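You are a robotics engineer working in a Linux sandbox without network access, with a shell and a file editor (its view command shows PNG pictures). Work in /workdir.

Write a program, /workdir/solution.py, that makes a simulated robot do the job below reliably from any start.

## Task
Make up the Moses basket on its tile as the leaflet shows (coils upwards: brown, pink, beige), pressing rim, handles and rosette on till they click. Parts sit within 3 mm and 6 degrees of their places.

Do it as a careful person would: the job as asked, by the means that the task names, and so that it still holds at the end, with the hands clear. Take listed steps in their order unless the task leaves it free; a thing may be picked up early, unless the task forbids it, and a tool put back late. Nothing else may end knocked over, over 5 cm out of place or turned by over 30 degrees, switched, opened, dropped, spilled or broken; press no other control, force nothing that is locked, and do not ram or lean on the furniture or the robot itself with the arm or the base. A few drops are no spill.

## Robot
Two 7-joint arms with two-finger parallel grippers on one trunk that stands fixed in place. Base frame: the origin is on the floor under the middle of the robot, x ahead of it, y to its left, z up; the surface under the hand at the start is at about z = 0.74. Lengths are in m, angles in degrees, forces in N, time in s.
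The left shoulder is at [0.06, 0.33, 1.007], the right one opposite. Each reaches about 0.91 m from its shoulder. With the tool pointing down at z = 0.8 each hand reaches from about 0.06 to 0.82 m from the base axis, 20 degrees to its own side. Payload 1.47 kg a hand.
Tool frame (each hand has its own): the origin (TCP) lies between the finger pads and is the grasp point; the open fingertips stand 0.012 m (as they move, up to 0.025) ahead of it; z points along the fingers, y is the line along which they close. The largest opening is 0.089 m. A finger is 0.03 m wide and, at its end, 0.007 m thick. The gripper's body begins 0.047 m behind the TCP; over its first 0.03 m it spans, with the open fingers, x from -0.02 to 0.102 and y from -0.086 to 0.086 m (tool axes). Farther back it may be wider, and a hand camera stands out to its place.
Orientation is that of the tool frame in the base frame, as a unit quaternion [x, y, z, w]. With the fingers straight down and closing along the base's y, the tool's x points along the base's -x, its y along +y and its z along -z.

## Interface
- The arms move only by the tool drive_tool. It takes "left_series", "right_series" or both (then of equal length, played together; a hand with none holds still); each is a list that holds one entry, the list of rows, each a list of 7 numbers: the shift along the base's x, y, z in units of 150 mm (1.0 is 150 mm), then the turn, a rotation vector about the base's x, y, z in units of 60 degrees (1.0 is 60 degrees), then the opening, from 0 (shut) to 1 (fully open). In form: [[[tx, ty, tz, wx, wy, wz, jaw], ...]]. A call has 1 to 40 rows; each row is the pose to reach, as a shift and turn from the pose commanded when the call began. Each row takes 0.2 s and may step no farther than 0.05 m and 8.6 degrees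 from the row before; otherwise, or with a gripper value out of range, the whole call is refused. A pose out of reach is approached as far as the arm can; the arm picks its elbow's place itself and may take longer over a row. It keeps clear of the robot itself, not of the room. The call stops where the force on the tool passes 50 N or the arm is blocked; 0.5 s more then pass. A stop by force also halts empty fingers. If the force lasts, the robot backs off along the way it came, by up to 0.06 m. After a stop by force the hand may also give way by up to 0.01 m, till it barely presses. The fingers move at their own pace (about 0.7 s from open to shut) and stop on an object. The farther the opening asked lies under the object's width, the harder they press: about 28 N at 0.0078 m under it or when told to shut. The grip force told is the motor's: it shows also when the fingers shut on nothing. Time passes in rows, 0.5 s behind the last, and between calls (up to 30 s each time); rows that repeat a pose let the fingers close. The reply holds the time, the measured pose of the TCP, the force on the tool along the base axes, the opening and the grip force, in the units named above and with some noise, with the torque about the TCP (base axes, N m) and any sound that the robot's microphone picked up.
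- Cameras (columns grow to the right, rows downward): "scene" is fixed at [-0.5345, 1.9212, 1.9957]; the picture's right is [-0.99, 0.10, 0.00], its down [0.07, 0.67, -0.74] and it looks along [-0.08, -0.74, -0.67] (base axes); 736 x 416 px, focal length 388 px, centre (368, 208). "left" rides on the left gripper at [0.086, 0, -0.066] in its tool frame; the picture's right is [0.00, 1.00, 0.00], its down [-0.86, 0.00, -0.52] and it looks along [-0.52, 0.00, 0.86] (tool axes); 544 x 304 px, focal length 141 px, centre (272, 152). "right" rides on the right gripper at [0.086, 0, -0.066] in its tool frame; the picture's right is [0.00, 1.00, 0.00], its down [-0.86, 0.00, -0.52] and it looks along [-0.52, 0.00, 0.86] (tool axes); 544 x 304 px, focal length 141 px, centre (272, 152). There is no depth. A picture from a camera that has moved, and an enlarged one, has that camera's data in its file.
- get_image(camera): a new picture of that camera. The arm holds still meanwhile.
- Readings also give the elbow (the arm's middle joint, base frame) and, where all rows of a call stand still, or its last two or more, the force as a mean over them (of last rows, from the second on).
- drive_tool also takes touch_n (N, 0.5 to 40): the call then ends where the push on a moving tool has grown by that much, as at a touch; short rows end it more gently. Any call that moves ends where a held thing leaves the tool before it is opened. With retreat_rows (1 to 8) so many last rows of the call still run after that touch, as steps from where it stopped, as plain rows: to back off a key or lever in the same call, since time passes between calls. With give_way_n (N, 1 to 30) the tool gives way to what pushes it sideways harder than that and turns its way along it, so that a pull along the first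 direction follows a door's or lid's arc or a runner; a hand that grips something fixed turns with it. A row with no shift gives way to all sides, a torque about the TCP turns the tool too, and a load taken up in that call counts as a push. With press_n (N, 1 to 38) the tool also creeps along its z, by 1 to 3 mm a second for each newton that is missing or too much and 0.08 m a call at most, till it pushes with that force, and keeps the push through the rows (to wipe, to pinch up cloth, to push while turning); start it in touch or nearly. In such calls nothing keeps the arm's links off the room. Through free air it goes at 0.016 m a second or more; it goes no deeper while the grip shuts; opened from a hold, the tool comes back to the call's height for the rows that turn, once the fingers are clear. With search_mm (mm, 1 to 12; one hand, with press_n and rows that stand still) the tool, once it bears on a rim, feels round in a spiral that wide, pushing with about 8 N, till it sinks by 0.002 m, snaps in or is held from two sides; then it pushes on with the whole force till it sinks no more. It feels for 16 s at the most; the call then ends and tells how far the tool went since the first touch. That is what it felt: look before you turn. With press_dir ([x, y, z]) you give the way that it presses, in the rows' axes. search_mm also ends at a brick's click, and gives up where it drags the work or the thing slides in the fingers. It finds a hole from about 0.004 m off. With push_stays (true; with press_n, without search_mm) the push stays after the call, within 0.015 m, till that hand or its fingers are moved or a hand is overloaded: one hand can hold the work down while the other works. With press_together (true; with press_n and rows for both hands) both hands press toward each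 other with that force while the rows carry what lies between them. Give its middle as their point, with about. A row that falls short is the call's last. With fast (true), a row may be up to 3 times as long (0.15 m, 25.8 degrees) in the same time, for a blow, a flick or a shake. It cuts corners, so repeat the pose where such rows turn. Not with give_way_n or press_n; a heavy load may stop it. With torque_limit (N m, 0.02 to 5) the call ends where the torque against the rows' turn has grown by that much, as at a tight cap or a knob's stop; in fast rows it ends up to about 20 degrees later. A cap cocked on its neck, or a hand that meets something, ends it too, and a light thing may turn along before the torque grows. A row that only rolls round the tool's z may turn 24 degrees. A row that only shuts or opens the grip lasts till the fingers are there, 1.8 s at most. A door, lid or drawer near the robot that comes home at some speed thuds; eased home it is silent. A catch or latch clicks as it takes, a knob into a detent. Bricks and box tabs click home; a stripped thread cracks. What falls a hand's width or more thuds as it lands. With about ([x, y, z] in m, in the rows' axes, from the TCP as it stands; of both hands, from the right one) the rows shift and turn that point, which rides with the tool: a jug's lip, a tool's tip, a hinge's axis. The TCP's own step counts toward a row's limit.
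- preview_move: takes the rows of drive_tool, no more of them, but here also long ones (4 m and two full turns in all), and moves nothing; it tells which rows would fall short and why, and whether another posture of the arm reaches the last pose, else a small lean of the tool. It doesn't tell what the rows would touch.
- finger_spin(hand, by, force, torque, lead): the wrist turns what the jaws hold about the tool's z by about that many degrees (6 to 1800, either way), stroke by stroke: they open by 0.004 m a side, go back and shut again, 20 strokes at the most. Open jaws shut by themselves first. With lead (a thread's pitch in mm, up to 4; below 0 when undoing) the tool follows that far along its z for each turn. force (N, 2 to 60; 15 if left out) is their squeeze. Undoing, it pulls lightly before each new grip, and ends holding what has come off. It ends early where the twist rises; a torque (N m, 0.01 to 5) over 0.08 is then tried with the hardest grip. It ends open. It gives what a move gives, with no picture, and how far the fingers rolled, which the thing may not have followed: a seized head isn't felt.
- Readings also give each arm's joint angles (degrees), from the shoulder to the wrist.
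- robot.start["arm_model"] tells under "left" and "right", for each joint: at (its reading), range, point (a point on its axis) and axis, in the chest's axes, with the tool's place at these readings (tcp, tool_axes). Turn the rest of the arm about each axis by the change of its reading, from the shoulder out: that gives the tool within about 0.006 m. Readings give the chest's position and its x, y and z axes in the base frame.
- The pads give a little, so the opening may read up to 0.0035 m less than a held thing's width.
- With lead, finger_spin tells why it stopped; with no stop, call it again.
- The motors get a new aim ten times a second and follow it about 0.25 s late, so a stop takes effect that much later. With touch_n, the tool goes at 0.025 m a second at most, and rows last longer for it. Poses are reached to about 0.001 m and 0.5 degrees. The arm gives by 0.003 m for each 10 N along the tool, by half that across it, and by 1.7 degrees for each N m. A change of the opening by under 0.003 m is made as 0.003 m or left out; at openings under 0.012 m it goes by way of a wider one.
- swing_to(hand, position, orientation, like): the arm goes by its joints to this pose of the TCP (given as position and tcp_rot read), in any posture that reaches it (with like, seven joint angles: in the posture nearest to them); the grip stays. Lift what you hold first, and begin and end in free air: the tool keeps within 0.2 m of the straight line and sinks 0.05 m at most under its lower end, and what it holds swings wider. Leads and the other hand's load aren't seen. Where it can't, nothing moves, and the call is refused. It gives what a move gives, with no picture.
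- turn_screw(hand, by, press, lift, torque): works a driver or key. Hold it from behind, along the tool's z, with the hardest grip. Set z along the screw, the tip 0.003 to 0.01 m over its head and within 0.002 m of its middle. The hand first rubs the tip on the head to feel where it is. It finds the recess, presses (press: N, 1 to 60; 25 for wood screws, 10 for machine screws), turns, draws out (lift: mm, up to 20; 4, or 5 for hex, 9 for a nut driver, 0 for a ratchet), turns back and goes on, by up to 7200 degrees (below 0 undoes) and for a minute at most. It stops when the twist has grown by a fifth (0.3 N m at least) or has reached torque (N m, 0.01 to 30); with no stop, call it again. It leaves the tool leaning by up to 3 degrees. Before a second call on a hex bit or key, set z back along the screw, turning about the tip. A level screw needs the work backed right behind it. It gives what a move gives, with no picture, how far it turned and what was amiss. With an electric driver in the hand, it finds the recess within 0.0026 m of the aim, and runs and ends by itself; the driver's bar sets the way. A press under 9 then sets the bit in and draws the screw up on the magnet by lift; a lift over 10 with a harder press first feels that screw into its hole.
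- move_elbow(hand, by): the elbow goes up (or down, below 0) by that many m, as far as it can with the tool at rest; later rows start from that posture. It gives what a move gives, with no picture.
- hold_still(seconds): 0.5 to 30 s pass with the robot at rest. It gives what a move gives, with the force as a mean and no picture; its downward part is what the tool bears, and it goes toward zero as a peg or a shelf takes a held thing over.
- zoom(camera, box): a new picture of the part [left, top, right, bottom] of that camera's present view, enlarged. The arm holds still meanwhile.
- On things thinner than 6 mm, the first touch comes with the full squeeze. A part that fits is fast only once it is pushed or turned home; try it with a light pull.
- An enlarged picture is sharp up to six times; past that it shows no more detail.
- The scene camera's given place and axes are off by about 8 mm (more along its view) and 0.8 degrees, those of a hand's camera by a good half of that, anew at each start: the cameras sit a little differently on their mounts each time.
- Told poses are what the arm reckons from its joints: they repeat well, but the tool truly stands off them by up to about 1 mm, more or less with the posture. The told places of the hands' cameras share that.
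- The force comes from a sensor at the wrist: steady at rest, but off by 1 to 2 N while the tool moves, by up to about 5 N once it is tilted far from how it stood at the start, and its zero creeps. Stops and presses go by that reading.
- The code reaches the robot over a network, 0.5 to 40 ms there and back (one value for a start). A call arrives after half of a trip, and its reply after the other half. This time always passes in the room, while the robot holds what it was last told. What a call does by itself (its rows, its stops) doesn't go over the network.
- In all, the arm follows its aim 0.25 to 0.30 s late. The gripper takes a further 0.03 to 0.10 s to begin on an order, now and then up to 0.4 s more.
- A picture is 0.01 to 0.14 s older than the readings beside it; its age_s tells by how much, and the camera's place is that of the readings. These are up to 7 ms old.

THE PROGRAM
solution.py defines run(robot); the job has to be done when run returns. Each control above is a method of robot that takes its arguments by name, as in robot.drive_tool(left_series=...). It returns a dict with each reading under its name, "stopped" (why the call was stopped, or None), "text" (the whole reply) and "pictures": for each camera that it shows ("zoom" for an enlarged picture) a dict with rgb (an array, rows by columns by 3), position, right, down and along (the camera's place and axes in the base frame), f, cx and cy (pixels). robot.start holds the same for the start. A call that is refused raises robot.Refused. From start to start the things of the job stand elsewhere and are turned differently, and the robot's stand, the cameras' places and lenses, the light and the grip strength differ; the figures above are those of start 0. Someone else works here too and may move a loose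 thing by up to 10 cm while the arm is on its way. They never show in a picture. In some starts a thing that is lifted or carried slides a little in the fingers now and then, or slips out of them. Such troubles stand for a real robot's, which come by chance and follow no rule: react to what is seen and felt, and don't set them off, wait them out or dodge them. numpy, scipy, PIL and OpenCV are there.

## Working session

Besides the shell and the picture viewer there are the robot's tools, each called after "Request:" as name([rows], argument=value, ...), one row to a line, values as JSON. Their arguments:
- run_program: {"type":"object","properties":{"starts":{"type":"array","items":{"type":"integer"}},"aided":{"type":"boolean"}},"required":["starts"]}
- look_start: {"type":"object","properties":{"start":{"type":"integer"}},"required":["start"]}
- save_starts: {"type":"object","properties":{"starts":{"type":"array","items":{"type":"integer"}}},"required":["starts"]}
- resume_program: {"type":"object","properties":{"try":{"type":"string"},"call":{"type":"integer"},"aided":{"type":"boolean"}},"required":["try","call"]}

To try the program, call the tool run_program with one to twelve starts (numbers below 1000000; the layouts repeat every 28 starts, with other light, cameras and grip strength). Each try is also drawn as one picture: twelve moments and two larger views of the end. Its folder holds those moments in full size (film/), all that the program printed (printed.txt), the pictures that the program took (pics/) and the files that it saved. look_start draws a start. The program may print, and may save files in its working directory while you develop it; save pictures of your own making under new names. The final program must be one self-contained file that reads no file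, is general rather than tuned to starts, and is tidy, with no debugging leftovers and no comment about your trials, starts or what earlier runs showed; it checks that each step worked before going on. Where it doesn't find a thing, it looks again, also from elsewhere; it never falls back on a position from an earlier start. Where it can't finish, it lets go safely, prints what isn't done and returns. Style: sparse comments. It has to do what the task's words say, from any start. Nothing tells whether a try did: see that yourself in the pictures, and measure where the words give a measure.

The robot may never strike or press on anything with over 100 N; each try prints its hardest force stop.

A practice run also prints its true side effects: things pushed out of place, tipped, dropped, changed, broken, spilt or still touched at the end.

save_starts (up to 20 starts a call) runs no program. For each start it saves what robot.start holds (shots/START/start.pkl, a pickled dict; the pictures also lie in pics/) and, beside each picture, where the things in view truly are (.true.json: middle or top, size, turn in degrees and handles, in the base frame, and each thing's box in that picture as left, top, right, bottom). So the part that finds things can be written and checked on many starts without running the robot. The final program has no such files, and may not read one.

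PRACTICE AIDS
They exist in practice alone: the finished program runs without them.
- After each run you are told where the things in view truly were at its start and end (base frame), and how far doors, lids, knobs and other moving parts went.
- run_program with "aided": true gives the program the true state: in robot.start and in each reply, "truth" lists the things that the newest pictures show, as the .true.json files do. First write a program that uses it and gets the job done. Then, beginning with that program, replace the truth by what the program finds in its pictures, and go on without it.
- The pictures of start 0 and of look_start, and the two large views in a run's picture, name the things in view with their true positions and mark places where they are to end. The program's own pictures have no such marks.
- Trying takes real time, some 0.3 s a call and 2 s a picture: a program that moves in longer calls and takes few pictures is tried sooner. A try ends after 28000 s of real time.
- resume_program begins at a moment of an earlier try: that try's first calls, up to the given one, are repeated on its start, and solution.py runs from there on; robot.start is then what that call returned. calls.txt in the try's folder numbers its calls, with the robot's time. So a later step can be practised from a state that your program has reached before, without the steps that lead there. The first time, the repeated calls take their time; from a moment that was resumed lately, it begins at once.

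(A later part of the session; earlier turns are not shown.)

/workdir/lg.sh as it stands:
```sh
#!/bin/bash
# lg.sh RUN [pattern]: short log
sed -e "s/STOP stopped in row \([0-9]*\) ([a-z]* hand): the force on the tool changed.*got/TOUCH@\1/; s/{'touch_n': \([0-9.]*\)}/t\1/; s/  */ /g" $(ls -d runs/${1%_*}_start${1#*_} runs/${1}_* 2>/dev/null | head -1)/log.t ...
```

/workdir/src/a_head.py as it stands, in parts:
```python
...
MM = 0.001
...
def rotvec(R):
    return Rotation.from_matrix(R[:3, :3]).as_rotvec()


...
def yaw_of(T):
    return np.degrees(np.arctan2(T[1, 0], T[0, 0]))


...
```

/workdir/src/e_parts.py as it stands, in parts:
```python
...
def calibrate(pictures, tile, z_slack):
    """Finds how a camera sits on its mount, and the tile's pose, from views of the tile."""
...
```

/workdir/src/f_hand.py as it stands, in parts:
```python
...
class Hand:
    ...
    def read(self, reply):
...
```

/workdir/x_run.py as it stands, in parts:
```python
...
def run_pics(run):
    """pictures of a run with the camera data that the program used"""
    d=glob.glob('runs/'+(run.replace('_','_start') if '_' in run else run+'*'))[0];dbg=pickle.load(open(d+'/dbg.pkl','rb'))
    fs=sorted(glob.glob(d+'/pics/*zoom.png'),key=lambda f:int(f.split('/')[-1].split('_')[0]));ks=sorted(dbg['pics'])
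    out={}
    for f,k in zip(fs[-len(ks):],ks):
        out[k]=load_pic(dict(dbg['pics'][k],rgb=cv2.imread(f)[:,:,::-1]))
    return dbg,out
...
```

```bash
cd /workdir && cat src/i_*.py
```

```text
# ---------------------------------------------------------------- the job

SEARCH = [(0, 0)] + [(r * MM * np.cos(a), r * MM * np.sin(a)) for r, first in ((1.0, 0), (1.0, 45), (2.0, 0))
                     for a in np.radians(first + np.array([90, 270, 0, 180]))]


class Lost(Trouble):
    """A part is not where it was thought to be."""


class Job(Scene):
    def __init__(self, robot):
        super().__init__([Hand(robot, 'right'), Hand(robot, 'left')])
        self.rounds = 0

    # ---- moving

    def go(self, hand, target):
        path = self.route(hand, target)
        if path:
            done = hand.drive(path)
        else:
            high = max(target[2, 3], 0.98)
            hand.line(at_height(hand.aim, max(hand.aim[2, 3], 0.98)))
            done = hand.swing(at_height(target, high)) and hand.line(target)
        self.check_hold(hand)
        if not done:
            raise Trouble(f'the {hand.side} arm did not get where it should')

    def park(self, hand):
        if gap(hand.aim, hand.home)[0] > 0.01:
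            hand.asked = WIDEST if hand.aim[2, 3] > 0.9 else hand.asked
            hand.line(at_height(hand.aim, max(hand.aim[2, 3], 0.97)))
            if not hand.swing(hand.home):
                self.go(hand, hand.home)

    def use(self, hand):
        for other in self.hands:
            if other is not hand:
                self.park(other)

    def check_hold(self, hand):
        if hand.load and (hand.slipped or hand.squeeze < 0.5):
            (part, held), hand.load = hand.load, None
            part.pose = hand.pose @ held
            raise Lost(f'the {part.name} slipped out')

    # ---- looking

    def overview(self):
        """Pictures of the whole bench, each time from other places."""
        aside = 0.03 * np.array([np.sin(2.4 * self.rounds), np.sin(1.3 * self.rounds)])
        self.rounds += 1
        pictures, rows = [], [0.38, 0.56, 0.73]
        for hand, columns in zip(self.hands[::-1], ((0.31,), (-0.41, -0.06))):
            self.use(hand)
            hand.asked = WIDEST
            hand.line(at_height(hand.aim, max(hand.aim[2, 3], 0.97)))
            for y in columns:
                for x in rows:
                    point = np.r_[np.add((x, y), aside), 0.75]
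                    if hand.swing(camera_view(point, 180, -15, 0.33, -16)):
                        hand.rest()
                        pictures.append((hand, hand.look(point, 0.31)))
                rows.reverse()
        return pictures

    def survey(self, pictures=None):
        """Finds the parts that are still loose."""
        pictures = pictures or [picture for _, picture in self.overview()]
        loose = [part for part in self.parts if not part.placed]
        built = [footprint(part.shape, part.pose) for part in self.parts if part.placed]
        for part, pose in zip(loose, sort_out(loose, pictures, self.bench, built)):
            part.pose = pose
        known = [footprint(*body) for body in self.bodies() + [(TILE, self.bench.tile)]]
        self.clutter = leftovers(pictures, self.bench, known)

    def find_tile(self, pictures, board):
        slab_ = Part('tile', TILE, 'white', (0, 0, 0))
        found = [r for picture in pictures for r in spot(slab_, picture, Bench(board), 1)]
        if not found:
            return None
        return slab_.nearest(max(found, key=lambda r: r[0])[1], board)

    def begin(self):
        """Finds the bench and the parts, and how the cameras sit on their mounts."""
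        for _ in range(3):
            views = self.overview()
            pictures = [picture for _, picture in views]
            board = find_board(pictures, 0.75)
            tile = None if board is None else self.find_tile(pictures, board)
            if tile is not None:
                self.bench = Bench(board, tile)
                if all(self.true_up(hand) for hand in self.hands):
                    break
        else:
            raise Trouble('the tile was not found')
        for hand, picture in views:
            picture.camera = picture.told @ hand.fix
        board = find_board(pictures, self.bench.tile[2, 3] + TILE.low[2])
        board = self.bench.board if board is None else board
        board = fit(BOARD, board, pictures, (5, 5, 0.01, 0.01, 0.01, 1), (8, 5, 3, 2), only=('green',))[0]
        self.bench = Bench(board, self.bench.tile)
        self.survey(pictures)

    def true_up(self, hand):
        """Calibrates a hand's camera on the tile; the first hand also feels how high the tile is."""
        self.use(hand)
        tile, pictures = self.bench.tile, []
        for yaw, pitch, distance, aside in ((270, 0, 0.17, 0), (270, -10, 0.15, -20), (180, -25, 0.16, -6),
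                                            (180, 0, 0.17, 0), (90, -15, 0.28, -16), (90, 0, 0.17, 0)):
            views = [camera_view(tile[:3, 3], yaw + more, pitch + lean, distance, aside)
                     for lean in (0, 15, -15) for more in (0, 30, -30, 60, -60)]
            view = next((T for T in views if hand.reaches(T)), None)
            if view is not None:
                self.go(hand, view)
                pictures.append(hand.look(tile[:3, 3], 0.19))
        if len(pictures) < 3:
            return False
        hand.fix, tile, quality = calibrate(pictures, tile, 5 * MM if hand is self.hands[0] else 0.3 * MM)
        if hand is self.hands[0] and quality > 0.6:
            tile = at_height(tile, self.feel(hand, tile @ shift(0, -0.03) @ down(180)))
            hand.fix, tile, quality = calibrate(pictures, tile, 0.1 * MM)
        if hand is self.hands[0]:
            self.bench.tile = tile
        return quality > 0.6

    def feel(self, hand, place):
        """The height of a surface, by a touch with the fingertips."""
        hand.asked = 0.02
        above = lifted(place, fingertip(hand.asked) + 0.006)
        self.go(hand, lifted(above, 0.05))
        hand.line(above)
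        if hand.line(lifted(above, -0.012), 0.5 * MM, touch_n=3, settle=0):
            raise Trouble('the tile was not felt')
        hand.rest()
        z = hand.pose[2, 3] - fingertip(hand.opening)
        hand.line(lifted(above, 0.06))
        return z

    def refine(self, part, pose, pictures):
        """Fits a loose part's outline; gives the quality and the pose."""
        slack = (3, 3, 0.5, 0.7, 0.7, 8)
        if abs(tilt_of(pose) - tilt_of(part.lying)) > 1 or part.shape is HANDLE or part.shape is HOOD:
            slack = (3, 3, 1.0, 3, 3, 8)
        pose, quality = fit(part.shape, pose, pictures, slack, (4, 2.5, 1.5, 1, 0.8), self.bodies(part))
        if part.shape is RIM:
            pose = max((pose, pose @ turn('z', 180)), key=lambda T: pin_score(T, pictures))
        return quality, pose

    def sight(self, hand, part):
        """Looks for a part about where it was last seen."""
        for span in (2 * part.shape.radius + 0.06, 0.3):
            picture = hand.look(middle_of(part, part.pose), span)
            others = [footprint(*body) for body in self.bodies(part)]
            for score, pose in spot(part, picture, self.bench, 4):
                area = footprint(part.shape, pose)
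                if score < 0.35 or any(overlap(area, other) for other in others):
                    continue
                close = picture if span < 0.3 else hand.look(middle_of(part, pose), 2 * part.shape.radius + 0.06)
                quality, pose = self.refine(part, pose, [close])
                if quality > 0.55:
                    part.pose = pose
                    return close
        raise Lost(f'the {part.name} is not where it was')

    # ---- taking a part

    def take(self, part):
        """Grips and lifts a part; gives the hand and whether the part can be fitted in that grip."""
        picture = None
        for _ in range(5):
            way = self.plan(part)
            if way is None:
                raise Trouble(f'there is no way to grip the {part.name}')
            hand, part.pose, grip, ready = way
            view = lifted(part.pose @ grip.tool, VIEW)
            distance, angle = gap(hand.aim, view)
            if picture is not None and distance < 0.04 and angle < 35:
                break
            self.use(hand)
            hand.asked = WIDEST
            self.go(hand, view)
            picture = self.sight(hand, part)
        else:
            raise Trouble(f'the {part.name} keeps moving')
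        hand.asked = grip.wide
        tool = part.pose @ grip.tool
        back = apply(inv(tool) @ part.pose, part.shape.points)[:, 2]
        back = fingertip(grip.width) - back.min() + 0.012
        hand.line(tool @ shift(z=-back), 0.03)
        pictures = [picture, hand.look(middle_of(part, part.pose), 2 * part.shape.radius + 0.02)]
        quality, pose = self.refine(part, part.pose, pictures[1:])
        if quality < 0.45 or gap(pose, part.pose)[0] > 0.005:
            hand.line(view)
            raise Lost(f'the {part.name} has moved')
        part.pose = part.nearest(self.refine(part, pose, pictures)[1], part.pose)
        tool = part.pose @ grip.tool
        hand.line(tool @ shift(z=0.006 - back), settle=0)
        if not hand.line(tool, 0.003, touch_n=5):
            hand.line(view)
            raise Lost(f'the fingers met something by the {part.name}')
        self.close(hand, part, grip)
        hand.line(lifted(hand.aim, 0.03), 0.01)
        self.check_hold(hand)
        return hand, ready

    def close(self, hand, part, grip):
        hand.jaws(grip.width + 0.0015)
        while hand.squeeze < 4 and hand.asked > max(grip.width - 0.006, 0):
            hand.jaws(hand.asked - 0.0035)
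        if hand.squeeze < 1.5 or hand.opening > grip.width + 0.003 or hand.opening < MM:
            hand.jaws(grip.wide)
            hand.line(hand.aim @ shift(z=-0.05))
            raise Lost(f'the fingers did not shut on the {part.name}')
        held = inv(hand.pose) @ part.pose
        held[1, 3] = inv(grip.tool)[1, 3]
        hand.load, hand.grip, hand.slipped = (part, held), grip, False

    def gauge(self, hand):
        """Measures how the held part sits in the fingers, where it may have slid."""
        self.check_hold(hand)
        part, held = hand.load
        picture = hand.look(middle_of(part, hand.pose @ held), 2 * part.shape.radius + 0.025)
        tool = picture.tool
        pose, quality = fit(part.shape, tool @ held, [picture], (2, 0.5, 0.7, 0.7, 2, 2), axes=tool)
        slid, better = fit(part.shape, pose, [picture], (4, 0.5, 3, 1.5, 8, 4), (7, 4, 2.5, 1.5, 1, 0.8), axes=tool)
        if better > quality + 0.08:
            pose, quality = slid, better
        hand.load = part, inv(tool) @ pose
        return quality

    def let_go(self, hand, spare=0.008):
        part, held = hand.load
        part.pose, hand.load = hand.pose @ held, None
        hand.jaws(hand.grip.width + spare)

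    def lay_down(self, hand):
        """Lays the held part where it can be taken better."""
        self.gauge(hand)
        part, held = hand.load
        pose = self.better_place(hand, part, held, hand.grip.wide, self.things())
        if pose is None:
            raise Trouble(f'there is no room to lay the {part.name} down')
        tool = pose @ inv(held)
        self.go(hand, lifted(tool, 0.012))
        hand.line(lifted(tool, -0.3 * MM), 0.001, touch_n=3)
        self.check_hold(hand)
        self.let_go(hand)
        part.pose = pose
        hand.line(lifted(tool, 0.06), 0.02)

    def meeting(self, giver, taker):
        """Where one hand can hold out a handle, and the handle's pose there."""
        part, held = giver.load
        grip, things = fitting_grips(part)[0], self.things()
        for rise, x, y, yaw in itertools.product((0.06, 0.09, 0.13), (0.40, 0.44, 0.36), (0, 0.08, -0.08),
                                                 (0, 20, -20)):
            give = shift(x, y, self.bench.table + rise) @ down(yaw - 90 * giver.outward, 35)
            for pose in part.alike(give @ held):
                take = pose @ grip.tool
                if (giver.reaches(give) and taker.reaches(take, take @ shift(z=-0.08))
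                        and self.fits(give, 0.028, 0.04, things, 0.01, 0.01)
                        and self.fits(take, 0.0, 0.02, things, 0.01, 0.01)):
                    return give, pose
        raise Lost('there is no room to pass a handle over')

    def hand_over(self, giver):
        """Passes a handle, taken flat by its beads, to the other hand, which takes it by its arch."""
        taker = next(hand for hand in self.hands if hand is not giver)
        self.gauge(giver)
        part = giver.load[0]
        grip = fitting_grips(part)[0]
        give, pose = self.meeting(giver, taker)
        self.go(giver, give)
        taker.asked = 0.06
        self.go(taker, lifted(pose @ grip.tool @ shift(z=-0.08), 0.1))
        taker.line(pose @ grip.tool @ shift(z=-0.04))
        try:
            giver.rest()
            self.gauge(giver)
            pose = part.nearest(giver.pose @ giver.load[1], pose)
            picture = taker.look(middle_of(part, pose), 0.05)
            seen, quality = fit(HANDLE, pose, [picture], (1, 1, 1, 1, 1, 1), only=('brown',))
            part.pose = seen if quality > 0.7 else pose
            taker.asked, tool = grip.wide, part.pose @ grip.tool
            taker.line(tool @ shift(z=-0.022))
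            taker.line(tool, 0.002, touch_n=3)
            self.close(taker, part, grip)
        except Lost:
            taker.line(taker.aim @ shift(z=-0.04))
            self.park(taker)
            raise
        self.let_go(giver, 0.012)
        giver.line(giver.aim @ shift(z=-0.05), 0.02)
        self.park(giver)
        return taker

    # ---- fitting a part

    def follow(self, hand):
        """Measures the tile and the basket anew with this hand's camera."""
        built = [part for part in self.parts if part.placed]
        held = [(hand.load[0].shape, hand.pose @ hand.load[1])] if hand.load else []
        tile = self.bench.tile
        pose, quality = fit(TILE, tile, [hand.look(tile[:3, 3], 0.16)], (3, 3, 0.01, 0.01, 0.01, 2),
                            others=[(p.shape, p.pose) for p in built] + held, only=('marble',))
        if quality < 0.6:
            raise Lost('the tile has moved')
        self.bench.tile = pose
        for part in built:
            part.pose = pose @ inv(tile) @ part.pose
        if built:
            base = built[4 if len(built) > 4 else 0]
            old, picture = base.pose, hand.look(middle_of(base, base.pose), 0.11)
            pose, quality = fit(base.shape, old, [picture], (1, 1, 0.05, 0.1, 0.1, 1.5), (1.5, 1, 0.8),
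                                self.bodies(base) + held)
            if quality > 0.55:
                for part in built:
                    part.pose = pose @ inv(old) @ part.pose

    def fitting_pose(self, hand):
        """The tool's pose with the held part on its seat."""
        part, held = hand.load
        seat = self.seat(part)
        return min((T @ inv(held) for T in part.alike(seat)), key=lambda T: gap(T, seat @ down(180))[1])

    def fit_on(self, hand):
        part = hand.load[0]
        self.go(hand, lifted(self.fitting_pose(hand), part.entry + (0.022 if part.bedding else 0.014)))
        hand.snapped = False
        for count, miss in enumerate(SEARCH):
            if count % 5 == 0:
                hand.line(lifted(self.fitting_pose(hand), part.entry + (0.014 if part.bedding else 0.007)), 0.005)
                self.follow(hand)
                self.gauge(hand)
            if self.lower(hand, shift(*miss) @ self.fitting_pose(hand)):
                break
        else:
            raise Lost(f'the {part.name} does not go on')
        if part.shape is HANDLE:
            hand.press()
        self.let_go(hand)
        part.pose, part.placed = self.seat(part), True
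        hand.line(lifted(hand.aim, 0.045), 0.008)
        self.inspect(hand, part)
        if part.click:
            self.press_home(hand, part)

    def lower(self, hand, target):
        """Lowers the held part onto its seat; tells whether it went on, and lifts it off again if not."""
        part = hand.load[0]
        start, end = lifted(target, part.entry + 0.002), lifted(target, -0.002)
        if part.bedding:
            end = at_height(target, self.bench.tile[2, 3] + (PIN_TOP + 1.5) * MM + fingertip(hand.opening))
            start = at_height(start, max(start[2, 3], end[2, 3] + MM))
        end = hand.creep(start) @ end
        for _ in range(3):
            arrived = hand.line(end, MM, touch_n=2.5)
            self.check_hold(hand)
            short = hand.pose[2, 3] - target[2, 3]
            self.note('short', short / MM, 'of', part.entry / MM, 'off', (hand.pose - target)[:2, 3] / MM)
            if arrived or short < 0.0025:
                return True
            if short > part.entry - 0.0025:
                hand.line(at_height(hand.aim, start[2, 3] + 0.002), 0.002)
                return False
            end = shift(*np.clip(0.6 * hand.force[:2], -0.7, 0.7) * MM) @ end
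            hand.line(at_height(end, hand.aim[2, 3] + MM))
        return True

    def press_home(self, hand, part):
        """Presses on a part with the fingertips till it clicks; the rim is pressed on its four middle pins."""
        grip = {RIM: Grip(0, 0, 13.7, 45, 180), ROSETTE: Grip(0, 0, 11.5, 0, 180)}.get(part.shape)
        for _ in range(3):
            if hand.snapped:
                return
            if part.shape is HANDLE:
                grip = fitting_grips(part)[0]
            tool = min((T @ grip.tool for T in part.alike(part.pose)), key=lambda T: gap(T, hand.aim)[1])
            hand.asked = grip.wide if part.shape is HANDLE else grip.width
            hand.line(lifted(tool, 0.025))
            end = hand.creep(lifted(tool, 0.004), 0.004) @ lifted(tool, -0.003)
            if not hand.line(end, 0.0007, touch_n=3) or part.shape is HANDLE:
                if part.shape is HANDLE:
                    hand.jaws(0.0)
                hand.press()
                if part.shape is HANDLE:
                    hand.jaws(grip.wide)
            hand.line(lifted(hand.aim, 0.04), 0.008)
            self.inspect(hand, part)
        if not hand.snapped:
            print(f'The {part.name} was not heard to click.')

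    def inspect(self, hand, part):
        """Checks that a part lies on its seat."""
        hand.jaws(WIDEST)
        part.placed = False
        self.follow(hand)
        seat = self.seat(part)
        picture = hand.look(middle_of(part, seat), 2 * part.shape.radius + 0.02)
        others = [(p.shape, p.pose) for p in self.parts if p.placed] + [(TILE, self.bench.tile)]
        pose, quality = fit(part.shape, seat, [picture], (2, 2, 0.3, 0.5, 0.5, 3), others=others)
        self.note('seated', part.name, (inv(seat) @ pose)[:3, 3] / MM, np.degrees(rotvec(inv(seat) @ pose)), quality)
        part.pose, part.placed = pose, True

    def note(self, *words):
        pass

    def add(self, part):
        for _ in range(8):
            try:
                for hand in self.hands:
                    if hand.load:
                        self.lay_down(hand)
                if part.pose is None:
                    raise Lost(f'the {part.name} was not found')
                hand, ready = self.take(part)
                if ready:
                    return self.fit_on(self.hand_over(hand) if part.shape is HANDLE else hand)
            except Lost as trouble:
                self.note('LOST', trouble)
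                if not any(hand.load for hand in self.hands):
                    self.survey()
        raise Trouble(f'the {part.name} could not be fitted')


def run(robot):
    job = Job(robot)
    try:
        job.begin()
        for part in job.parts:
            job.add(part)
    except Trouble as trouble:
        print('Not done:', ', '.join(p.name for p in job.parts if not p.placed), '-', trouble)
    for hand in job.hands:
        job.park(hand)
```

```bash
cd /workdir && cat x_run.py x_trace.py x_fits.py mk.sh mkr.py sub.py lq.sh && ls runs && ls
```

```text
from x_lib import *
import json
def run_pics(run):
    """pictures of a run with the camera data that the program used"""
    d=glob.glob('runs/'+(run.replace('_','_start') if '_' in run else run+'*'))[0];dbg=pickle.load(open(d+'/dbg.pkl','rb'))
    fs=sorted(glob.glob(d+'/pics/*zoom.png'),key=lambda f:int(f.split('/')[-1].split('_')[0]));ks=sorted(dbg['pics'])
    out={}
    for f,k in zip(fs[-len(ks):],ks):
        out[k]=load_pic(dict(dbg['pics'][k],rgb=cv2.imread(f)[:,:,::-1]))
    return dbg,out
def overlay(items,p,scale=1.5):
    im=cv2.resize(p.rgb[:,:,::-1].astype('u1'),None,fx=scale,fy=scale,interpolation=cv2.INTER_CUBIC)
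    for i,(sh,T) in enumerate(items):
        m=match(sh,T,p,1*MM,items[:i]+items[i+1:])
        if m:
            for u in p.project(apply(T,m['points'])):cv2.circle(im,tuple(np.round((u+.5)*scale-.5).astype(int).tolist()),0,(0,255,255),-1)
    return im
def grid(ims,cols=2,fn='pics/t.png'):
    ims=list(ims);ims+=[ims[0]*0]*(-len(ims)%cols)
    cv2.imwrite(fn,np.vstack([np.hstack(ims[i:i+cols]) for i in range(0,len(ims),cols)]))


# ======================= debugging wrappers (not part of the final program)
import pickle,time as _time,traceback as _tb
np.set_printoptions(precision=2,suppress=True,linewidth=220)
_S=dict(n=0,k=0,f=None,clock=0,job=None)
def log(*a):
    if _S['f'] is None:_S['f']=open('log.txt','w')
    print(*a,file=_S['f'],flush=True)
def _p(T): return '(%.1f %.1f %.1f y%.1f t%.1f)'%(*T[:3,3]*1000,yaw_of(T),tilt_of(T))
class _Robot:
    def __init__(s,r):s.r=r;s.start=r.start;s.Refused=r.Refused
    def __getattr__(s,name):
        def call(**k):
            try:r=getattr(s.r,name)(**k)
            except s.r.Refused as e:log('   REFUSED',name,e);raise
            _S['n']+=1;_S['clock']=r.get('clock',_S['clock'])
            if name not in('zoom','swing_to') or r['stopped']:
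                side=k.get('hand') or ('left' if 'left_series' in k else 'right' if 'right_series' in k else _S.get('side','right'));_S['side']=side
                extra=[l for l in r['text'].split('\n') if l.strip() and not l.startswith(('left_','right_','chest','clock')) and 'joints allow' not in l]
                log('     #%d %.1fs'%(_S['n'],_S['clock']),name[:5],side[0],len(k.get(side+'_series',[[]])[0]),{a:b for a,b in k.items() if 'series' not in a and a not in('hand','position','orientation','like','seconds')} or '',np.array(r[side+'_position'])*1000,'F',np.array(r[side+'_contact_force']),'op %.1f/%.0f'%(r[side+'_opening']*1000,r[side+'_grasp_force']),'STOP '+r['stopped'][:34]+r['stopped'][34:].replace('the force on the tool changed by as much as was asked; the commanded pose now lies on the row\'s line, as far along as the tool got','TOUCH') if r['stopped'] else '',[e for e in extra if not r['stopped'] or r['stopped'] not in e] or '')
            return r
        return call
_fit=fit
def fit(shape,pose,pictures,slack,*a,**k):
    T,q=_fit(shape,pose,pictures,slack,*a,**k)
    who=sys._getframe(1).f_code.co_name;D=inv(pose)@T;_S['k']+=1
    log('   fit%03d'%_S['k'],who,_p(T),'d',D[:3,3]*1000,np.degrees(rotvec(D)),'q %.2f'%q)
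    if shape is not BOARD:
        p=pictures[-1];im=np.ascontiguousarray(p.rgb[:,:,::-1]).astype('u1');others=a[1] if len(a)>1 else k.get('others',())
        m=match(shape,T,p,.8*MM,others,k.get('only'))
        if m:
            for u,good in zip(p.project(apply(T,m['points'])),(m['weight']>.2)&(np.abs(misfit(m,p.project(apply(T,m['points']))))<.5)):
                x,y=np.round(u).astype(int);im[y,x]=(0,255,255) if good else (0,0,255)
        cv2.putText(im,'%d %s q%.2f'%(_S['k'],who,q),(4,16),0,.5,(255,255,255))
        _S.setdefault('ims',{})[_S['k']]=cv2.imencode('.jpg',im,[1,92])[1]
        _S.setdefault('fits',{})[_S['k']]=dict(who=who,pose=pose,T=T,q=q,name=_S.get('part'),pics=[p.n for p in pictures])
    return T,q
import sys
def _check(j,name,arg):
    st=dict(step=name,arg=getattr(arg,'name',None) or arg.side,part=_S['part'],rounds=j.rounds,bench=(j.bench.board,j.bench.tile),clutter=j.clutter,
      parts=[{k:v for k,v in p.__dict__.items() if k not in('shape','lying','seat','colour','period','click','bedding')} for p in j.parts],
      hands=[{k:((v[0].name,v[1]) if k=='load' and v else v.__dict__ if k=='grip' else v) for k,v in h.__dict__.items() if k not in('robot','chain','reply','home')} for h in j.hands],
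      start={k:v for k,v in _S['start'].items() if k!='pictures'})
    _S.setdefault('checks',{})[_S['n']]=pickle.dumps(st)
def _restore(robot,st):
    now=robot.start;robot.start=_S['start']=dict(st['start'],pictures={s:dict(rgb=np.zeros((304,544,3)),f=140.6,cx=272,cy=152) for s in('left','right')})
    j=Job(robot);j.rounds=st['rounds'];j.bench=Bench(*st['bench']);j.clutter=st['clutter'];_S['part']=st['part']
    for p,d in zip(j.parts,st['parts']):p.__dict__.update(d)
    by={p.name:p for p in j.parts}
    for h,d in zip(j.hands,st['hands']):
        h.__dict__.update(d);by[h.side]=h
        if h.load:h.load=by[h.load[0]],h.load[1]
        if 'grip' in d:h.grip=Grip(0,0,0,10,0);h.grip.__dict__.update(d['grip'])
    return j,by[st['arg']]
def _resume(robot):
    import base64
    st=pickle.loads(base64.b64decode(RESUME[1]));_S['n']=RESUME[0];j,arg=_restore(robot,st)
    if 'experiment' in globals():return experiment(j,arg)
    if st['step']=='hand_over':j.fit_on(j.hand_over(arg))
    elif st['step']!='add':getattr(j,st['step'])(arg)
    for p in [p for p in j.parts if not p.placed][:RESUME[2]]:j.add(p)
    for h in j.hands:j.park(h)
def _wrap(cls,name,show=None):
    f=getattr(cls,name)
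    def g(self,*a,**k):
        if name=='add':_S['part']=a[0].name
        if name in('add','fit_on','hand_over','lay_down'):_check(self,name,a[0])
        if not show:log(('== ' if name=='add' else '  ')+name,*[getattr(x,'name',getattr(x,'side','')) for x in a],'#%d'%_S['n'])
        r=f(self,*a,**k)
        if show:show(self,r,*a)
        return r
    setattr(cls,name,g)
for _n in('add','take','lay_down','hand_over','fit_on','true_up','overview'):_wrap(Job,_n)
_wrap(Job,'plan',lambda s,r,p:log('   plan',p.name,_p(p.pose),r and (r[0].side,'pitch',r[2].pitch,'width %.1f'%(r[2].width*1000),r[3])))
_wrap(Job,'survey',lambda s,r,*a:log('  survey',*['%s %s;'%(p.name,'NONE' if p.pose is None else _p(p.pose)) for p in s.parts if not p.placed],'clutter',len(s.clutter)))
_wrap(Job,'route',lambda s,r,*a:r is None and log('   NO ROUTE',_p(a[0].aim),_p(a[1])))
_wrap(Job,'gauge',lambda s,r,h,*a:h.load and log('   held off by',(h.load[1]@h.grip.tool)[:3,3]*1000,np.degrees(rotvec(h.load[1]@h.grip.tool))))
def _keep(s,p,*a):
    p.n=_S['n'];_S.setdefault('pics',{})[p.n]=dict(p.__dict__,rgb=None,side=s.side)
_wrap(Hand,'look',_keep)
Job.note=lambda s,*w:log('  NOTE',*w)
_init=Job.__init__
def _i(s,r):_init(s,r);_S['job']=s
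Job.__init__=_i
_run=run
def run(robot):
    t=_time.process_time()
    _S['start']=robot.start
    try:(_resume if 'RESUME' in globals() else _run)(_Robot(robot))
    except Exception:log(_tb.format_exc());print(_tb.format_exc()[-600:])
    j=_S['job'];log('END cpu %.0f'%(_time.process_time()-t),'clock',_S['clock'],'calls',_S['n'])
    pickle.dump(dict(checks=_S.get('checks'),ims=_S.get('ims'),fits=_S.get('fits'),pics=_S.get('pics'),fix={h.side:h.fix for h in j.hands},bench=j.bench and (j.bench.board,j.bench.tile),poses={p.name:p.pose for p in j.parts}),open('dbg.pkl','wb'))
import pickle,sys,cv2,numpy as np,glob
d=pickle.load(open(glob.glob('runs/'+(sys.argv[1].replace('_','_start') if '_' in sys.argv[1] else sys.argv[1]+'*')+'/dbg.pkl')[0],'rb'))
ks=[]
for a in sys.argv[2:]:
    ks+=list(range(int(a.split('-')[0]),int(a.split('-')[-1])+1))
ims=[cv2.imdecode(d['ims'][k],1) for k in ks if k in d['ims']]
cols=2 if len(ims)<=4 else 3
ims+=[ims[0]*0]*(-len(ims)%cols)
cv2.imwrite('pics/t.png',np.vstack([np.hstack(ims[i:i+cols]) for i in range(0,len(ims),cols)]))
#!/bin/bash
cd /workdir; cat src/[a-z]*.py > solution.py
[ "$1" = final ] || cat x_trace.py >> solution.py
python -c "import ast;ast.parse(open('solution.py').read())"
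"""python mkr.py TRY CALL [number of parts] [experiment file]: solution.py that resumes from a checkpoint"""
import sys,glob,pickle,base64,os
os.system('./mk.sh')
d=pickle.load(open(glob.glob('runs/'+(sys.argv[1].replace('_','_start') if '_' in sys.argv[1] else sys.argv[1]+'*')+'/dbg.pkl')[0],'rb'));c=int(sys.argv[2])
with open('solution.py','a') as f:
    f.write('\nRESUME=(%d,%r,%d)\n'%(c,base64.b64encode(d['checks'][c]),int(sys.argv[3]) if len(sys.argv)>3 else 99))
    if len(sys.argv)>4:f.write(open(sys.argv[4]).read())
def sub(f,a,b,n=1):
    f=f if '/' in f or '.' in f else __import__('glob').glob(f'src/{f}_*.py')[0]
    s=open(f).read();assert s.count(a)>=1,(f,a);open(f,'w').write(s.replace(a,b) if n==0 else s.replace(a,b,n))
def cut(f,a,b,new):
    """replace from a up to (not including) b"""
    f=f if '/' in f or '.' in f else __import__('glob').glob(f'src/{f}_*.py')[0]
    s=open(f).read();i=s.index(a);j=s.index(b,i+1) if b else len(s);open(f,'w').write(s[:i]+new+s[j:])
#!/bin/bash
# lq.sh RUN: log without the uneventful moves
./lg.sh $1 $2 | grep -v "drive . [0-9]* \(t[0-9.]* \)\?\[.*F \[ *-\?0\.[0-9]* *-\?0\.[0-9]* *-\?0\.[0-9]* *\] op [0-9.]*/[0-9]* *$" | grep -v "^ *File\|^ *~\|^ *\^\|hold_"
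003_start1
004_start0
005_start0
006_start0
007_start0
008_start0
009_start0
010_start0
011_start0
012_start12
012_start14
012_start17
012_start22
012_start23
012_start25
012_start6
012_start8
013_start17
014_start17
015_start17
016_start17
017_start17
018_start17
019_start17
020_start17
021_start17
022_start17
023_start17
024_start0
024_start1
024_start10
024_start11
024_start2
024_start3
024_start5
024_start6
e1.py
fix0.pkl
fixes.pkl
lg.sh
lib0.py
lq.sh
mk.sh
mkr.py
pics
runs
shots
solution.py
src
start0
sub.py
t.py
t_det.py
t_kin.py
t_mount.py
t_plan.py
truth.py
x_cal.py
x_dims.py
x_fits.py
x_hand.py
x_lib.py
x_pics.py
x_run.py
x_sheet.py
x_trace.py
```

```bash
cd /workdir && ./lq.sh 024_0 | head -60; ./lq.sh 024_10 | tail -120
```

```text
 overview #0
 true_up right #33
 #38 51.8s drive r 18 [ 502.6 -129.1 823.6] F [-0.3 -0.7 1.3] op 88.7/0 
 #48 68.5s drive r 25 t3 [ 520.5 -129.8 784.4] F [0. 0.4 0.2] op 19.9/0 TOUCH@18 
 true_up left #50
 overview #64
 true_up right #95
 #100 142.6s drive r 18 [ 500.1 -129.9 823.6] F [-0.3 -0.8 1.6] op 88.7/0 
 #104 149.0s drive r 18 [549.7 -63.9 954. ] F [ 1. 0.1 -0.3] op 88.7/0 
 #110 159.1s drive r 25 t3 [ 520.5 -129.4 784.3] F [0.3 0.2 0.5] op 20.3/0 TOUCH@18 
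 true_up left #112
 overview #126
 true_up right #157
 #162 233.2s drive r 18 [ 499.9 -129.2 823.4] F [-0.1 -0.9 1.5] op 88.7/0 
 #172 249.2s drive r 25 t3 [ 520.4 -129.2 784.4] F [ 0.1 -0.1 0.6] op 19.6/0 TOUCH@15 
 true_up left #174
END cpu 12 clock 281.4 calls 190
 held off by [ 1.25 0.15 -0.88] [ 0.2 -2.26 -0.3 ]
 NOTE short 20.066238357450803 of 15.899999999999997 off [ 0.3 -0.09]
 fit096 follow (549.2 -29.7 759.3 y-90.0 t0.0) d [-0.15 -0.46 -0. ] [-0. 0. -0.08] q 1.00
 fit097 follow (549.7 -29.8 792.0 y-90.3 t0.1) d [ 0.09 0.09 -0. ] [ 0. -0.02 0.03] q 0.91
 fit098 inspect (549.4 -3.9 782.8 y-89.3 t0.3) d [ 1.52 -0.38 0.01] [ 0.02 0.01 -0.34] q 0.35
 NOTE seated pillow [ 1.52 -0.38 0.01] [ 0.02 0.01 -0.34] 0.3546511627906977
== add hood #408
 take hood #408
 plan hood (712.1 -296.4 749.4 y64.0 t4.0) ('right', 'pitch', 0.0, 'width 54.9', True)
 fit099 refine (711.4 -295.7 750.1 y63.2 t4.3) d [-0.34 0.47 0.81] [-0.86 -0.25 1.2 ] q 0.85
 plan hood (711.4 -295.7 750.1 y63.2 t4.3) ('right', 'pitch', 0.0, 'width 54.9', True)
 fit100 refine (711.6 -295.4 750.6 y63.1 t4.7) d [ 0.35 -0.06 0.48] [ 0.33 -0.47 -0.11] q 0.83
 fit101 refine (711.6 -295.4 750.9 y63.2 t4.5) d [0.09 0.04 0.22] [-0.16 0.26 0.11] q 0.85
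 fit_on right #419
 fit102 follow (549.7 -29.0 759.3 y-89.7 t0.0) d [-0.7 0.48 -0. ] [0. 0. 0.35] q 0.98
 fit103 follow (550.1 -29.1 792.0 y-89.9 t0.1) d [-0.04 -0.04 0.03] [-0. 0.02 0.01] q 0.89
 fit104 gauge (549.0 -2.6 812.8 y-88.9 t2.3) d [ 0.21 -0.17 -0.01] [ 0.02 -1.91 1.08] q 0.83
 fit105 gauge (549.1 -2.5 812.3 y-88.9 t8.3) d [-0.05 0.11 -0.51] [ 0.35 -6. 0.05] q 0.84
 held off by [-0.87 0.28 -0.28] [ 0.07 2.16 -1.01]
 #427 668.4s drive r 13 t2.5 [550. 1.2 830.2] F [0.1 0.1 0.8] op 54.8/5 TOUCH@4 
 NOTE short 7.267002119143218 of 6.100000000000001 off [-0.31 0.1 ]
 #431 673.5s drive r 13 t2.5 [550.5 2.5 830.6] F [0.2 0. 0.5] op 54.8/5 TOUCH@4 
 NOTE short 7.667002119143174 of 6.100000000000001 off [0.19 0.4 ]
 #435 680.3s drive r 13 t2.5 [550.8 -0.1 824. ] F [0. 0. 0.2] op 54.8/5 TOUCH@11 
 NOTE short 1.0670021191431234 of 6.100000000000001 off [ 0.49 -0.2 ]
 fit106 follow (549.9 -29.1 759.3 y-89.7 t0.0) d [0.15 0.19 0. ] [ 0. -0. 0.01] q 0.95
 fit107 follow (549.8 -29.0 792.0 y-89.8 t0.1) d [-0.2 -0.55 0.01] [-0.01 -0.01 0.08] q 0.83
 fit108 inspect (549.7 -1.2 799.7 y-90.4 t0.1) d [-0.82 0.08 0.16] [ 0.08 0.12 -0.56] q 0.63
 NOTE seated hood [-0.82 0.08 0.16] [ 0.08 0.12 -0.56] 0.6282722513089005
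== add first handle #441
 take first handle #441
 plan first handle (510.8 -263.5 754.3 y19.0 t97.0) ('right', 'pitch', 0, 'width 28.2', True)
 fit109 refine (510.6 -263.3 755.2 y17.4 t97.8) d [-0.24 0.78 -0.95] [0.78 0.49 0.52] q 0.98
 plan first handle (510.6 -263.3 755.2 y17.4 t97.8) ('right', 'pitch', 0, 'width 28.2', True)
 fit110 refine (510.4 -262.7 755.5 y-162.7 t97.8) d [-0. -0.18 -0.61] [ 0.02 0.19 -0.15] q 1.00
 fit111 refine (510.6 -263.2 755.1 y-162.6 t97.8) d [-0.02 0.33 0.58] [-0.05 -0.09 -0.21] q 0.99
 #450 699.5s drive r 2 [ 509.2 -259.1 778.2] F [-0.6 0.1 2.6] op 26.1/16 
 #451 700.3s drive r 6 [ 508.5 -259.2 789.4] F [0. 0.1 0.3] op 26.4/0 STOP stopped in row 2 (right hand): the held thing left the tool; the commanded pose is now the meas
 NOTE LOST the first handle slipped out
 overview #451
 survey first handle (507.8 -265.8 754.3 y22.0 t97.0); second handle (493.5 69.9 754.3 y-178.0 t97.0); rosette (782.8 208.9 749.4 y-8.0 t0.0); clutter 6
 take first handle #484
 plan first handle (507.8 -265.8 754.3 y22.0 t97.0) ('right', 'pitch', 0, 'width 28.2', True)
 fit112 refine (507.6 -264.9 755.1 y21.4 t97.9) d [-0.03 0.71 -0.3 ] [ 0.92 -0.47 0.91] q 0.99
 plan first handle (507.6 -264.9 755.1 y21.4 t97.9) ('right', 'pitch', 0, 'width 28.2', True)
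 fit113 refine (507.4 -264.7 755.4 y-158.9 t97.7) d [ 0.09 -0.31 -0.29] [ 0.23 0.3 -0.24] q 0.98
 fit114 refine (507.4 -264.7 755.5 y-158.8 t97.9) d [-0.07 -0.11 -0.01] [-0.24 -0.02 0.02] q 0.98
 hand_over right #493
 fit115 gauge (506.7 -264.5 785.7 y-157.9 t98.1) d [-0.05 0.02 0.65] [-0.11 -0.9 -0.54] q 0.89
 fit116 gauge (507.3 -265.3 784.5 y-157.9 t97.6) d [-0.18 0.96 1.17] [ 0.48 0.26 -1.71] q 0.94
 held off by [-0.35 0.14 0.17] [ 0.56 0.41 -1.04]
 #495 759.1s drive r 26 [428.2 -70.8 802.1] F [-0.5 0.1 0.2] op 26.1/0 STOP stopped in row 24 (right hand): the held thing left the tool; the commanded pose is now the me
 NOTE LOST the first handle slipped out
 overview #495
 survey first handle (493.9 70.3 754.3 y-178.0 t97.0); second handle (386.5 -35.7 745.3 y49.0 t97.0); rosette (782.1 208.5 749.4 y8.0 t0.0); clutter 2
 take first handle #528
 plan first handle (493.9 70.3 754.3 y-178.0 t97.0) ('left', 'pitch', 22, 'width 28.2', False)
 fit117 refine (494.4 71.8 754.9 y-178.3 t98.0) d [-0.1 0.63 0.17] [1. 1.72 0.43] q 0.94
 plan first handle (494.4 71.8 754.9 y-178.3 t98.0) ('left', 'pitch', 22, 'width 28.2', False)
 fit118 refine (494.5 72.5 754.8 y-178.2 t97.8) d [-0.04 -0.02 0.68] [-0.17 0.06 -0.36] q 0.89
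 fit119 refine (494.5 71.5 754.5 y-178.3 t98.5) d [ 0.01 -0.42 -0.94] [ 0.64 -0.08 0.07] q 0.91
 #538 815.1s drive l 2 [494.2 79.9 779.4] F [ 0.5 -0.2 0.3] op 28.4/0 STOP stopped in row 2 (left hand): the held thing left the tool; the commanded pose is now the measu
 #539 817.1s drive l 2 [494.7 79.9 780.6] F [ 0.3 -0.5 0.6] op 22.9/1 STOP stopped in row 2 (left hand): the held thing left the tool; the commanded pose is now the measu
 lay_down left #541
 fit120 gauge (494.2 71.2 784.0 y-178.7 t98.5) d [ 0.12 0.57 -1.4 ] [-0.06 -0.38 -0.16] q 0.57
 fit121 gauge (494.3 69.3 783.6 y-178.8 t99.1) d [-0.09 -0.68 -1.76] [ 0.62 -0.15 -0.14] q 0.52
 held off by [-0.29 -0.04 1.32] [0.22 0.08 0.34]
 #544 827.3s drive l 15 t3 [515.7 99.9 781. ] F [ 0. -0.4 -0.1] op 22.9/16 TOUCH@14 
 take first handle #546
 plan first handle (506.3 100.0 754.3 y90.0 t97.0) ('left', 'pitch', 0, 'width 28.2', True)
 fit122 refine (500.9 100.7 755.1 y90.4 t97.9) d [ 0.33 0.77 -0.5 ] [ 0.9 0.28 -0.59] q 0.98
 plan first handle (500.9 100.7 755.1 y90.4 t97.9) ('left', 'pitch', 0, 'width 28.2', True)
 fit123 refine (500.4 100.5 755.7 y-89.6 t97.6) d [ 0.17 -0.43 -0.56] [ 0.26 -0.14 0.38] q 0.99
 fit124 refine (500.6 100.6 755.6 y-89.8 t97.8) d [-0.12 0.04 0.19] [-0.16 0.27 -0.34] q 0.98
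 #555 845.0s drive l 2 [497. 100.8 779.4] F [0.5 0. 2.7] op 27.5/17 
 hand_over left #556
 fit125 gauge (501.5 101.8 783.5 y-88.9 t96.5) d [-0.18 -0. 1.59] [ 1.58 -0.83 -0.84] q 0.89
 fit126 gauge (501.3 101.8 783.6 y-88.9 t96.1) d [-0.1 -0.07 -0.19] [ 0.4 0.17 -1.4 ] q 0.95
 held off by [-0.81 0.36 1.59] [ 0.68 -1.22 -0.56]
 #558 853.9s drive l 27 [448.4 50. 830.4] F [ 0.1 -1. -0.9] op 27.5/17 
 #559 857.9s drive l 22 [436.9 38.4 830.5] F [ 0.4 -0.2 -0.3] op 26.4/0 STOP stopped in row 17 (left hand): the held thing left the tool; the commanded pose is now the me
 NOTE LOST the first handle slipped out
 overview #559
 survey first handle (386.4 -36.3 745.3 y51.0 t97.0); second handle (494.8 -55.7 764.1 y167.0 t96.7); rosette (782.2 208.6 749.4 y-6.0 t0.0); clutter 3
 take first handle #590
 plan first handle (386.4 -36.3 745.3 y51.0 t97.0) ('right', 'pitch', 0, 'width 28.2', True)
 fit127 refine (387.2 -36.3 745.8 y51.0 t97.7) d [-0.27 0.54 0.25] [ 0.65 -0. 0.07] q 0.95
 plan first handle (387.2 -36.3 745.8 y51.0 t97.7) ('right', 'pitch', 0, 'width 28.2', True)
 fit128 refine (387.0 -35.9 746.3 y-130.2 t97.8) d [-0.19 -0.42 -0.41] [-0.1 1.12 0.34] q 0.99
 fit129 refine (387.0 -36.0 746.3 y-129.9 t97.6) d [ 0.03 -0. 0.02] [ 0.13 -0.28 -0.18] q 0.97
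 hand_over right #599
 fit130 gauge (386.9 -36.3 776.1 y-129.2 t98.5) d [-0.12 -0.06 1.53] [-0.85 -0.68 0.25] q 0.93
 fit131 gauge (387.6 -36.9 775.2 y-129.1 t98.4) d [0.01 0.76 0.96] [ 0.06 -0.17 0.5 ] q 0.96
 held off by [-1.77 -0.08 -0.09] [-0.31 0.89 -0.68]
 fit132 gauge (399.1 20.1 787.2 y0.6 t55.1) d [-0.06 0.39 0.07] [0.96 0.09 0.11] q 0.94
 fit133 gauge (399.0 20.8 787.1 y0.7 t54.6) d [-0.01 0.54 0.46] [0.52 0.05 0.23] q 0.92
 held off by [-1.48 -0.05 0.41] [-0.42 -0.07 -0.58]
 fit134 hand_over (398.9 21.2 786.0 y0.6 t55.1) d [-0.7 1.68 0.72] [-0.07 -0.02 -0.29] q 0.91
 #611 931.2s drive l 2 [399.5 49.6 805.8] F [ 0.4 -1.6 1.3] op 3.5/25 
 fit_on left #615
 fit135 follow (549.7 -29.5 759.3 y-90.0 t0.0) d [ 0.37 -0.18 -0. ] [ 0. 0. -0.37] q 0.98
 fit136 follow (549.8 -29.7 792.0 y-89.9 t0.1) d [0.28 0.21 0. ] [ 0.02 -0.01 0.31] q 0.68
 fit137 gauge (576.3 -30.5 811.7 y-89.9 t0.3) d [ 1.36 -0.08 -0.1 ] [-0.03 -0.11 -0.23] q 0.95
 fit138 gauge (576.3 -30.9 812.0 y-90.0 t0.9) d [ 0.37 -0.01 0.29] [-0.01 -0.58 -0.1 ] q 0.95
 held off by [ 0.29 0.11 -0.53] [ 0.05 -0.19 0.21]
 #623 953.3s drive l 13 t2.5 [576.3 -29.8 835.5] F [ 0.1 -0.6 0.3] op 3.5/25 TOUCH@11 
 NOTE short 1.1692989265424947 of 6.100000000000001 off [ 0.38 -0.54]
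 #624 955.0s drive l 6 [576.1 -29.9 835.4] F [ 0.4 -0.4 2.5] op 3.5/26 
 #625 956.8s drive l 6 [576. -29.6 835.3] F [ 0.4 -0.8 4.8] op 3.5/26 
 #626 958.5s drive l 6 [576.8 -29.8 835. ] F [ 0. -0.4 7.2] op 3.5/25 
 #627 960.3s drive l 6 [576.5 -29.6 834. ] F [0.1 0.2 8.8] op 3.5/26 ['heard: snap']
 #628 961.8s drive l 5 [576.6 -29.9 834.3] F [ 0.3 -0.4 2.4] op 3.5/26 
 fit139 follow (549.4 -29.2 759.3 y-90.1 t0.0) d [-0.3 -0.28 -0. ] [ 0. 0. -0.04] q 0.97
 fit140 follow (549.6 -29.8 792.0 y-90.2 t0.1) d [ 0.42 0.15 -0. ] [ 0.01 -0.02 -0.27] q 0.81
 fit141 inspect (575.7 -30.1 799.6 y-89.9 t0.2) d [0.2 0.05 0.07] [-0.2 -0.08 0.3 ] q 0.84
 NOTE seated first handle [0.2 0.05 0.07] [-0.2 -0.08 0.3 ] 0.8383233532934131
== add second handle #634
 take second handle #634
 plan second handle (494.8 -55.7 764.1 y167.0 t96.7) None
END cpu 88 clock 971.4 calls 636
```

```bash
cd /workdir && cat x_lib.py lg.sh; cat > t_cal.py <<'E'
from x_run import *
import re,sys
for run in sys.argv[1:]:
    dbg,P=run_pics(run)
    log=open(glob.glob('runs/'+run.replace('_','_start'))[0]+'/log.txt').read()
    marks=[(m.group(1),m.group(2),int(m.group(3))) for m in re.finditer(r'^ *(?:== )?(true_up|overview|add) ?(\w*).*#(\d+)$',log,re.M)]+[('end','',10**6)]
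    for (a,s,k0),(_,_,k1) in zip(marks,marks[1:]):
        if a!='true_up':continue
        pics=[p for k,p in P.items() if k0<k<=k1]
        tile=dbg['bench'][1]
        fix,T,q=calibrate(pics,tile,0.3*MM)
        print(run,s,len(pics),'q %.2f'%q,np.round(fix[:3,3]*1000,1),np.round(np.degrees(rotvec(fix)),2),np.round(T[:3,3]*1000,1),round(yaw_of(T),2))
E
./mk.sh; python t_cal.py 024_0 024_2 024_5 024_11 024_1 024_3 024_6 024_10
```

```text
import glob,pickle,sys,time
exec(''.join(open(f).read() for f in sorted(glob.glob('/workdir/src/[a-e]*.py'))))
np.set_printoptions(precision=2,suppress=True,linewidth=170)
from truth import truth
from x_sheet import sheet
def load_pic(d):
    p=Picture.__new__(Picture);p.__dict__.update(d);p.rgb=p.rgb.astype(np.float32);return p
def load_pic(d,cast=np.zeros(3)):
    p=Picture.__new__(Picture);p.__dict__.update(d);p.rgb=p.rgb.astype(np.float32)
    if 'cast' not in d:p.cast=colour_cast(p.rgb,cast)
    return p
N={'lining':'hessian lining','brown coil':'brown twine coil','pink coil':'pink twine coil','beige coil':'beige twine coil','rim':'pinned rim','mattress':'oval mattress','quilt':'gingham quilt','pillow':'tiny pillow','hood':'gingham hood','first handle':'twine handle','second handle':'twine handle','rosette':'ribbon rosette'}
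#!/bin/bash
# lg.sh RUN [pattern]: short log
sed -e "s/STOP stopped in row \([0-9]*\) ([a-z]* hand): the force on the tool changed.*got/TOUCH@\1/; s/{'touch_n': \([0-9.]*\)}/t\1/; s/  */ /g" $(ls -d runs/${1%_*}_start${1#*_} runs/${1}_* 2>/dev/null | head -1)/log.txt | cut -c1-${2:-170}
024_0 right 6 q 0.98 [ 2.3 -0.1 -1.3] [-0.63 -0.19 -0.56] [ 550.5 -129.3  759.6] -89.89
024_0 left 6 q 0.98 [ 1.2  2.8 -7.2] [ 0.28  0.48 -0.15] [ 550.7 -129.5  759.3] -89.83
024_0 right 6 q 0.98 [ 2.5  0.9 -1. ] [-0.41 -0.28 -0.46] [ 550.4 -129.5  759.5] -90.02
024_0 left 6 q 0.90 [ 0.8  3.5 -7.2] [0.43 0.54 0.01] [ 550.8 -129.5  759.5] -89.95
024_0 right 6 q 0.98 [ 2.6  0.5 -1.2] [-0.45 -0.3  -0.44] [ 550.4 -129.4  759.4] -90.04
024_0 left 6 q 0.98 [ 1.3  3.  -7.1] [ 0.37  0.42 -0.02] [ 550.8 -129.6  759.3] -89.96
024_2 right 6 q 0.98 [ 5.1 -4.   3.3] [-0.12  0.03 -0.89] [ 549.5 -178.8  758.8] -89.62
024_2 left 5 q 0.98 [ 1.7  0.1 -9.8] [-0.44  0.1  -0.04] [ 549.8 -179.4  758.9] -89.87
024_2 right 6 q 0.95 [ 4.9 -4.   3.3] [-0.12  0.02 -0.58] [ 549.5 -178.8  758.8] -89.92
024_2 left 5 q 0.98 [ 1.5 -0.4 -9.9] [-0.57  0.13 -0.21] [ 549.8 -179.1  758.9] -89.7
024_2 right 6 q 0.98 [ 5.1 -3.8  3.3] [-0.03  0.02 -0.79] [ 549.5 -178.9  758.9] -89.72
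024_2 left 5 q 0.98 [ 1.7  0.  -9.8] [-0.5   0.08 -0.32] [ 549.8 -179.1  758.9] -89.6
024_5 right 6 q 0.98 [-1.9 -1.   4.3] [-0.58 -0.27  0.17] [599.5 -79.2 758.9] -90.01
024_5 left 6 q 0.97 [  0.7   2.2 -10.6] [-0.22  0.11  0.41] [600.1 -79.6 758.8] -89.92
024_5 right 6 q 0.95 [-2.7 -0.4  4.4] [-0.44 -0.04  0.31] [599.4 -79.3 759. ] -90.06
024_5 left 6 q 0.97 [  0.    2.3 -10.8] [-0.22  0.32  0.42] [600.  -79.6 758.8] -89.85
024_5 right 6 q 0.98 [-2.8 -0.3  4.4] [-0.48 -0.    0.15] [599.3 -79.2 759.1] -89.89
024_5 left 6 q 0.91 [  0.2   2.2 -10.7] [-0.17  0.28  0.23] [600.2 -79.8 758.8] -89.71
024_11 right 6 q 0.98 [-2.2 -1.3  4.5] [ 0.42 -0.16  0.18] [ 600.1 -178.3  759.1] -90.09
024_11 left 5 q 0.98 [ -3.3   4.7 -15. ] [-0.03 -0.07  0.17] [ 600.1 -178.8  758.8] -90.13
024_11 right 6 q 0.98 [-2.7 -1.1  4.7] [ 0.42 -0.06  0.09] [ 600.1 -178.2  759.2] -89.99
024_11 left 5 q 0.97 [ -3.8   4.8 -15.3] [-0.02  0.05 -0.04] [ 600.  -178.7  758.9] -89.88
024_11 right 6 q 0.97 [-2.4 -1.4  4.6] [ 0.4  -0.15  0.16] [ 600.1 -178.1  759.2] -90.1
024_11 left 5 q 0.92 [ -3.3   4.8 -15.3] [-0.01 -0.11  0.14] [ 600.1 -178.6  758.9] -90.1
024_1 right 6 q 0.98 [ 1.8  1.4 -3.7] [ 0.13 -0.02  0.32] [ 599.1 -130.4  758.8] -90.0
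024_1 left 6 q 0.90 [-2.2  2.  -0.9] [-0.24  0.11  0.04] [ 600.1 -130.   758.8] -89.99
024_3 right 6 q 0.90 [ 4.   0.4 -2.6] [ 0.16 -0.08  0.29] [550.7 -29.3 759.2] -90.39
024_3 left 6 q 0.98 [ 0.9  1.8 -1.1] [0.1  0.58 0.25] [550.4 -28.9 759.2] -89.99
024_6 right 6 q 0.96 [-0.1  4.8  3.1] [ 0.04  0.4  -0.14] [599.1  19.6 759.1] -89.86
024_6 left 6 q 0.98 [-3.3 -0.9  9.6] [ 0.26 -0.08  0.06] [599.3  19.7 759.2] -89.84
024_10 right 6 q 0.98 [-2.3  5.4 -2.4] [ 0.29  0.33 -0.45] [549.2 -29.5 759.4] -89.66
024_10 left 6 q 0.99 [-0.9 -5.1 13.5] [ 0.18 -0.67 -0.23] [549.4 -29.1 759.2] -90.09
```

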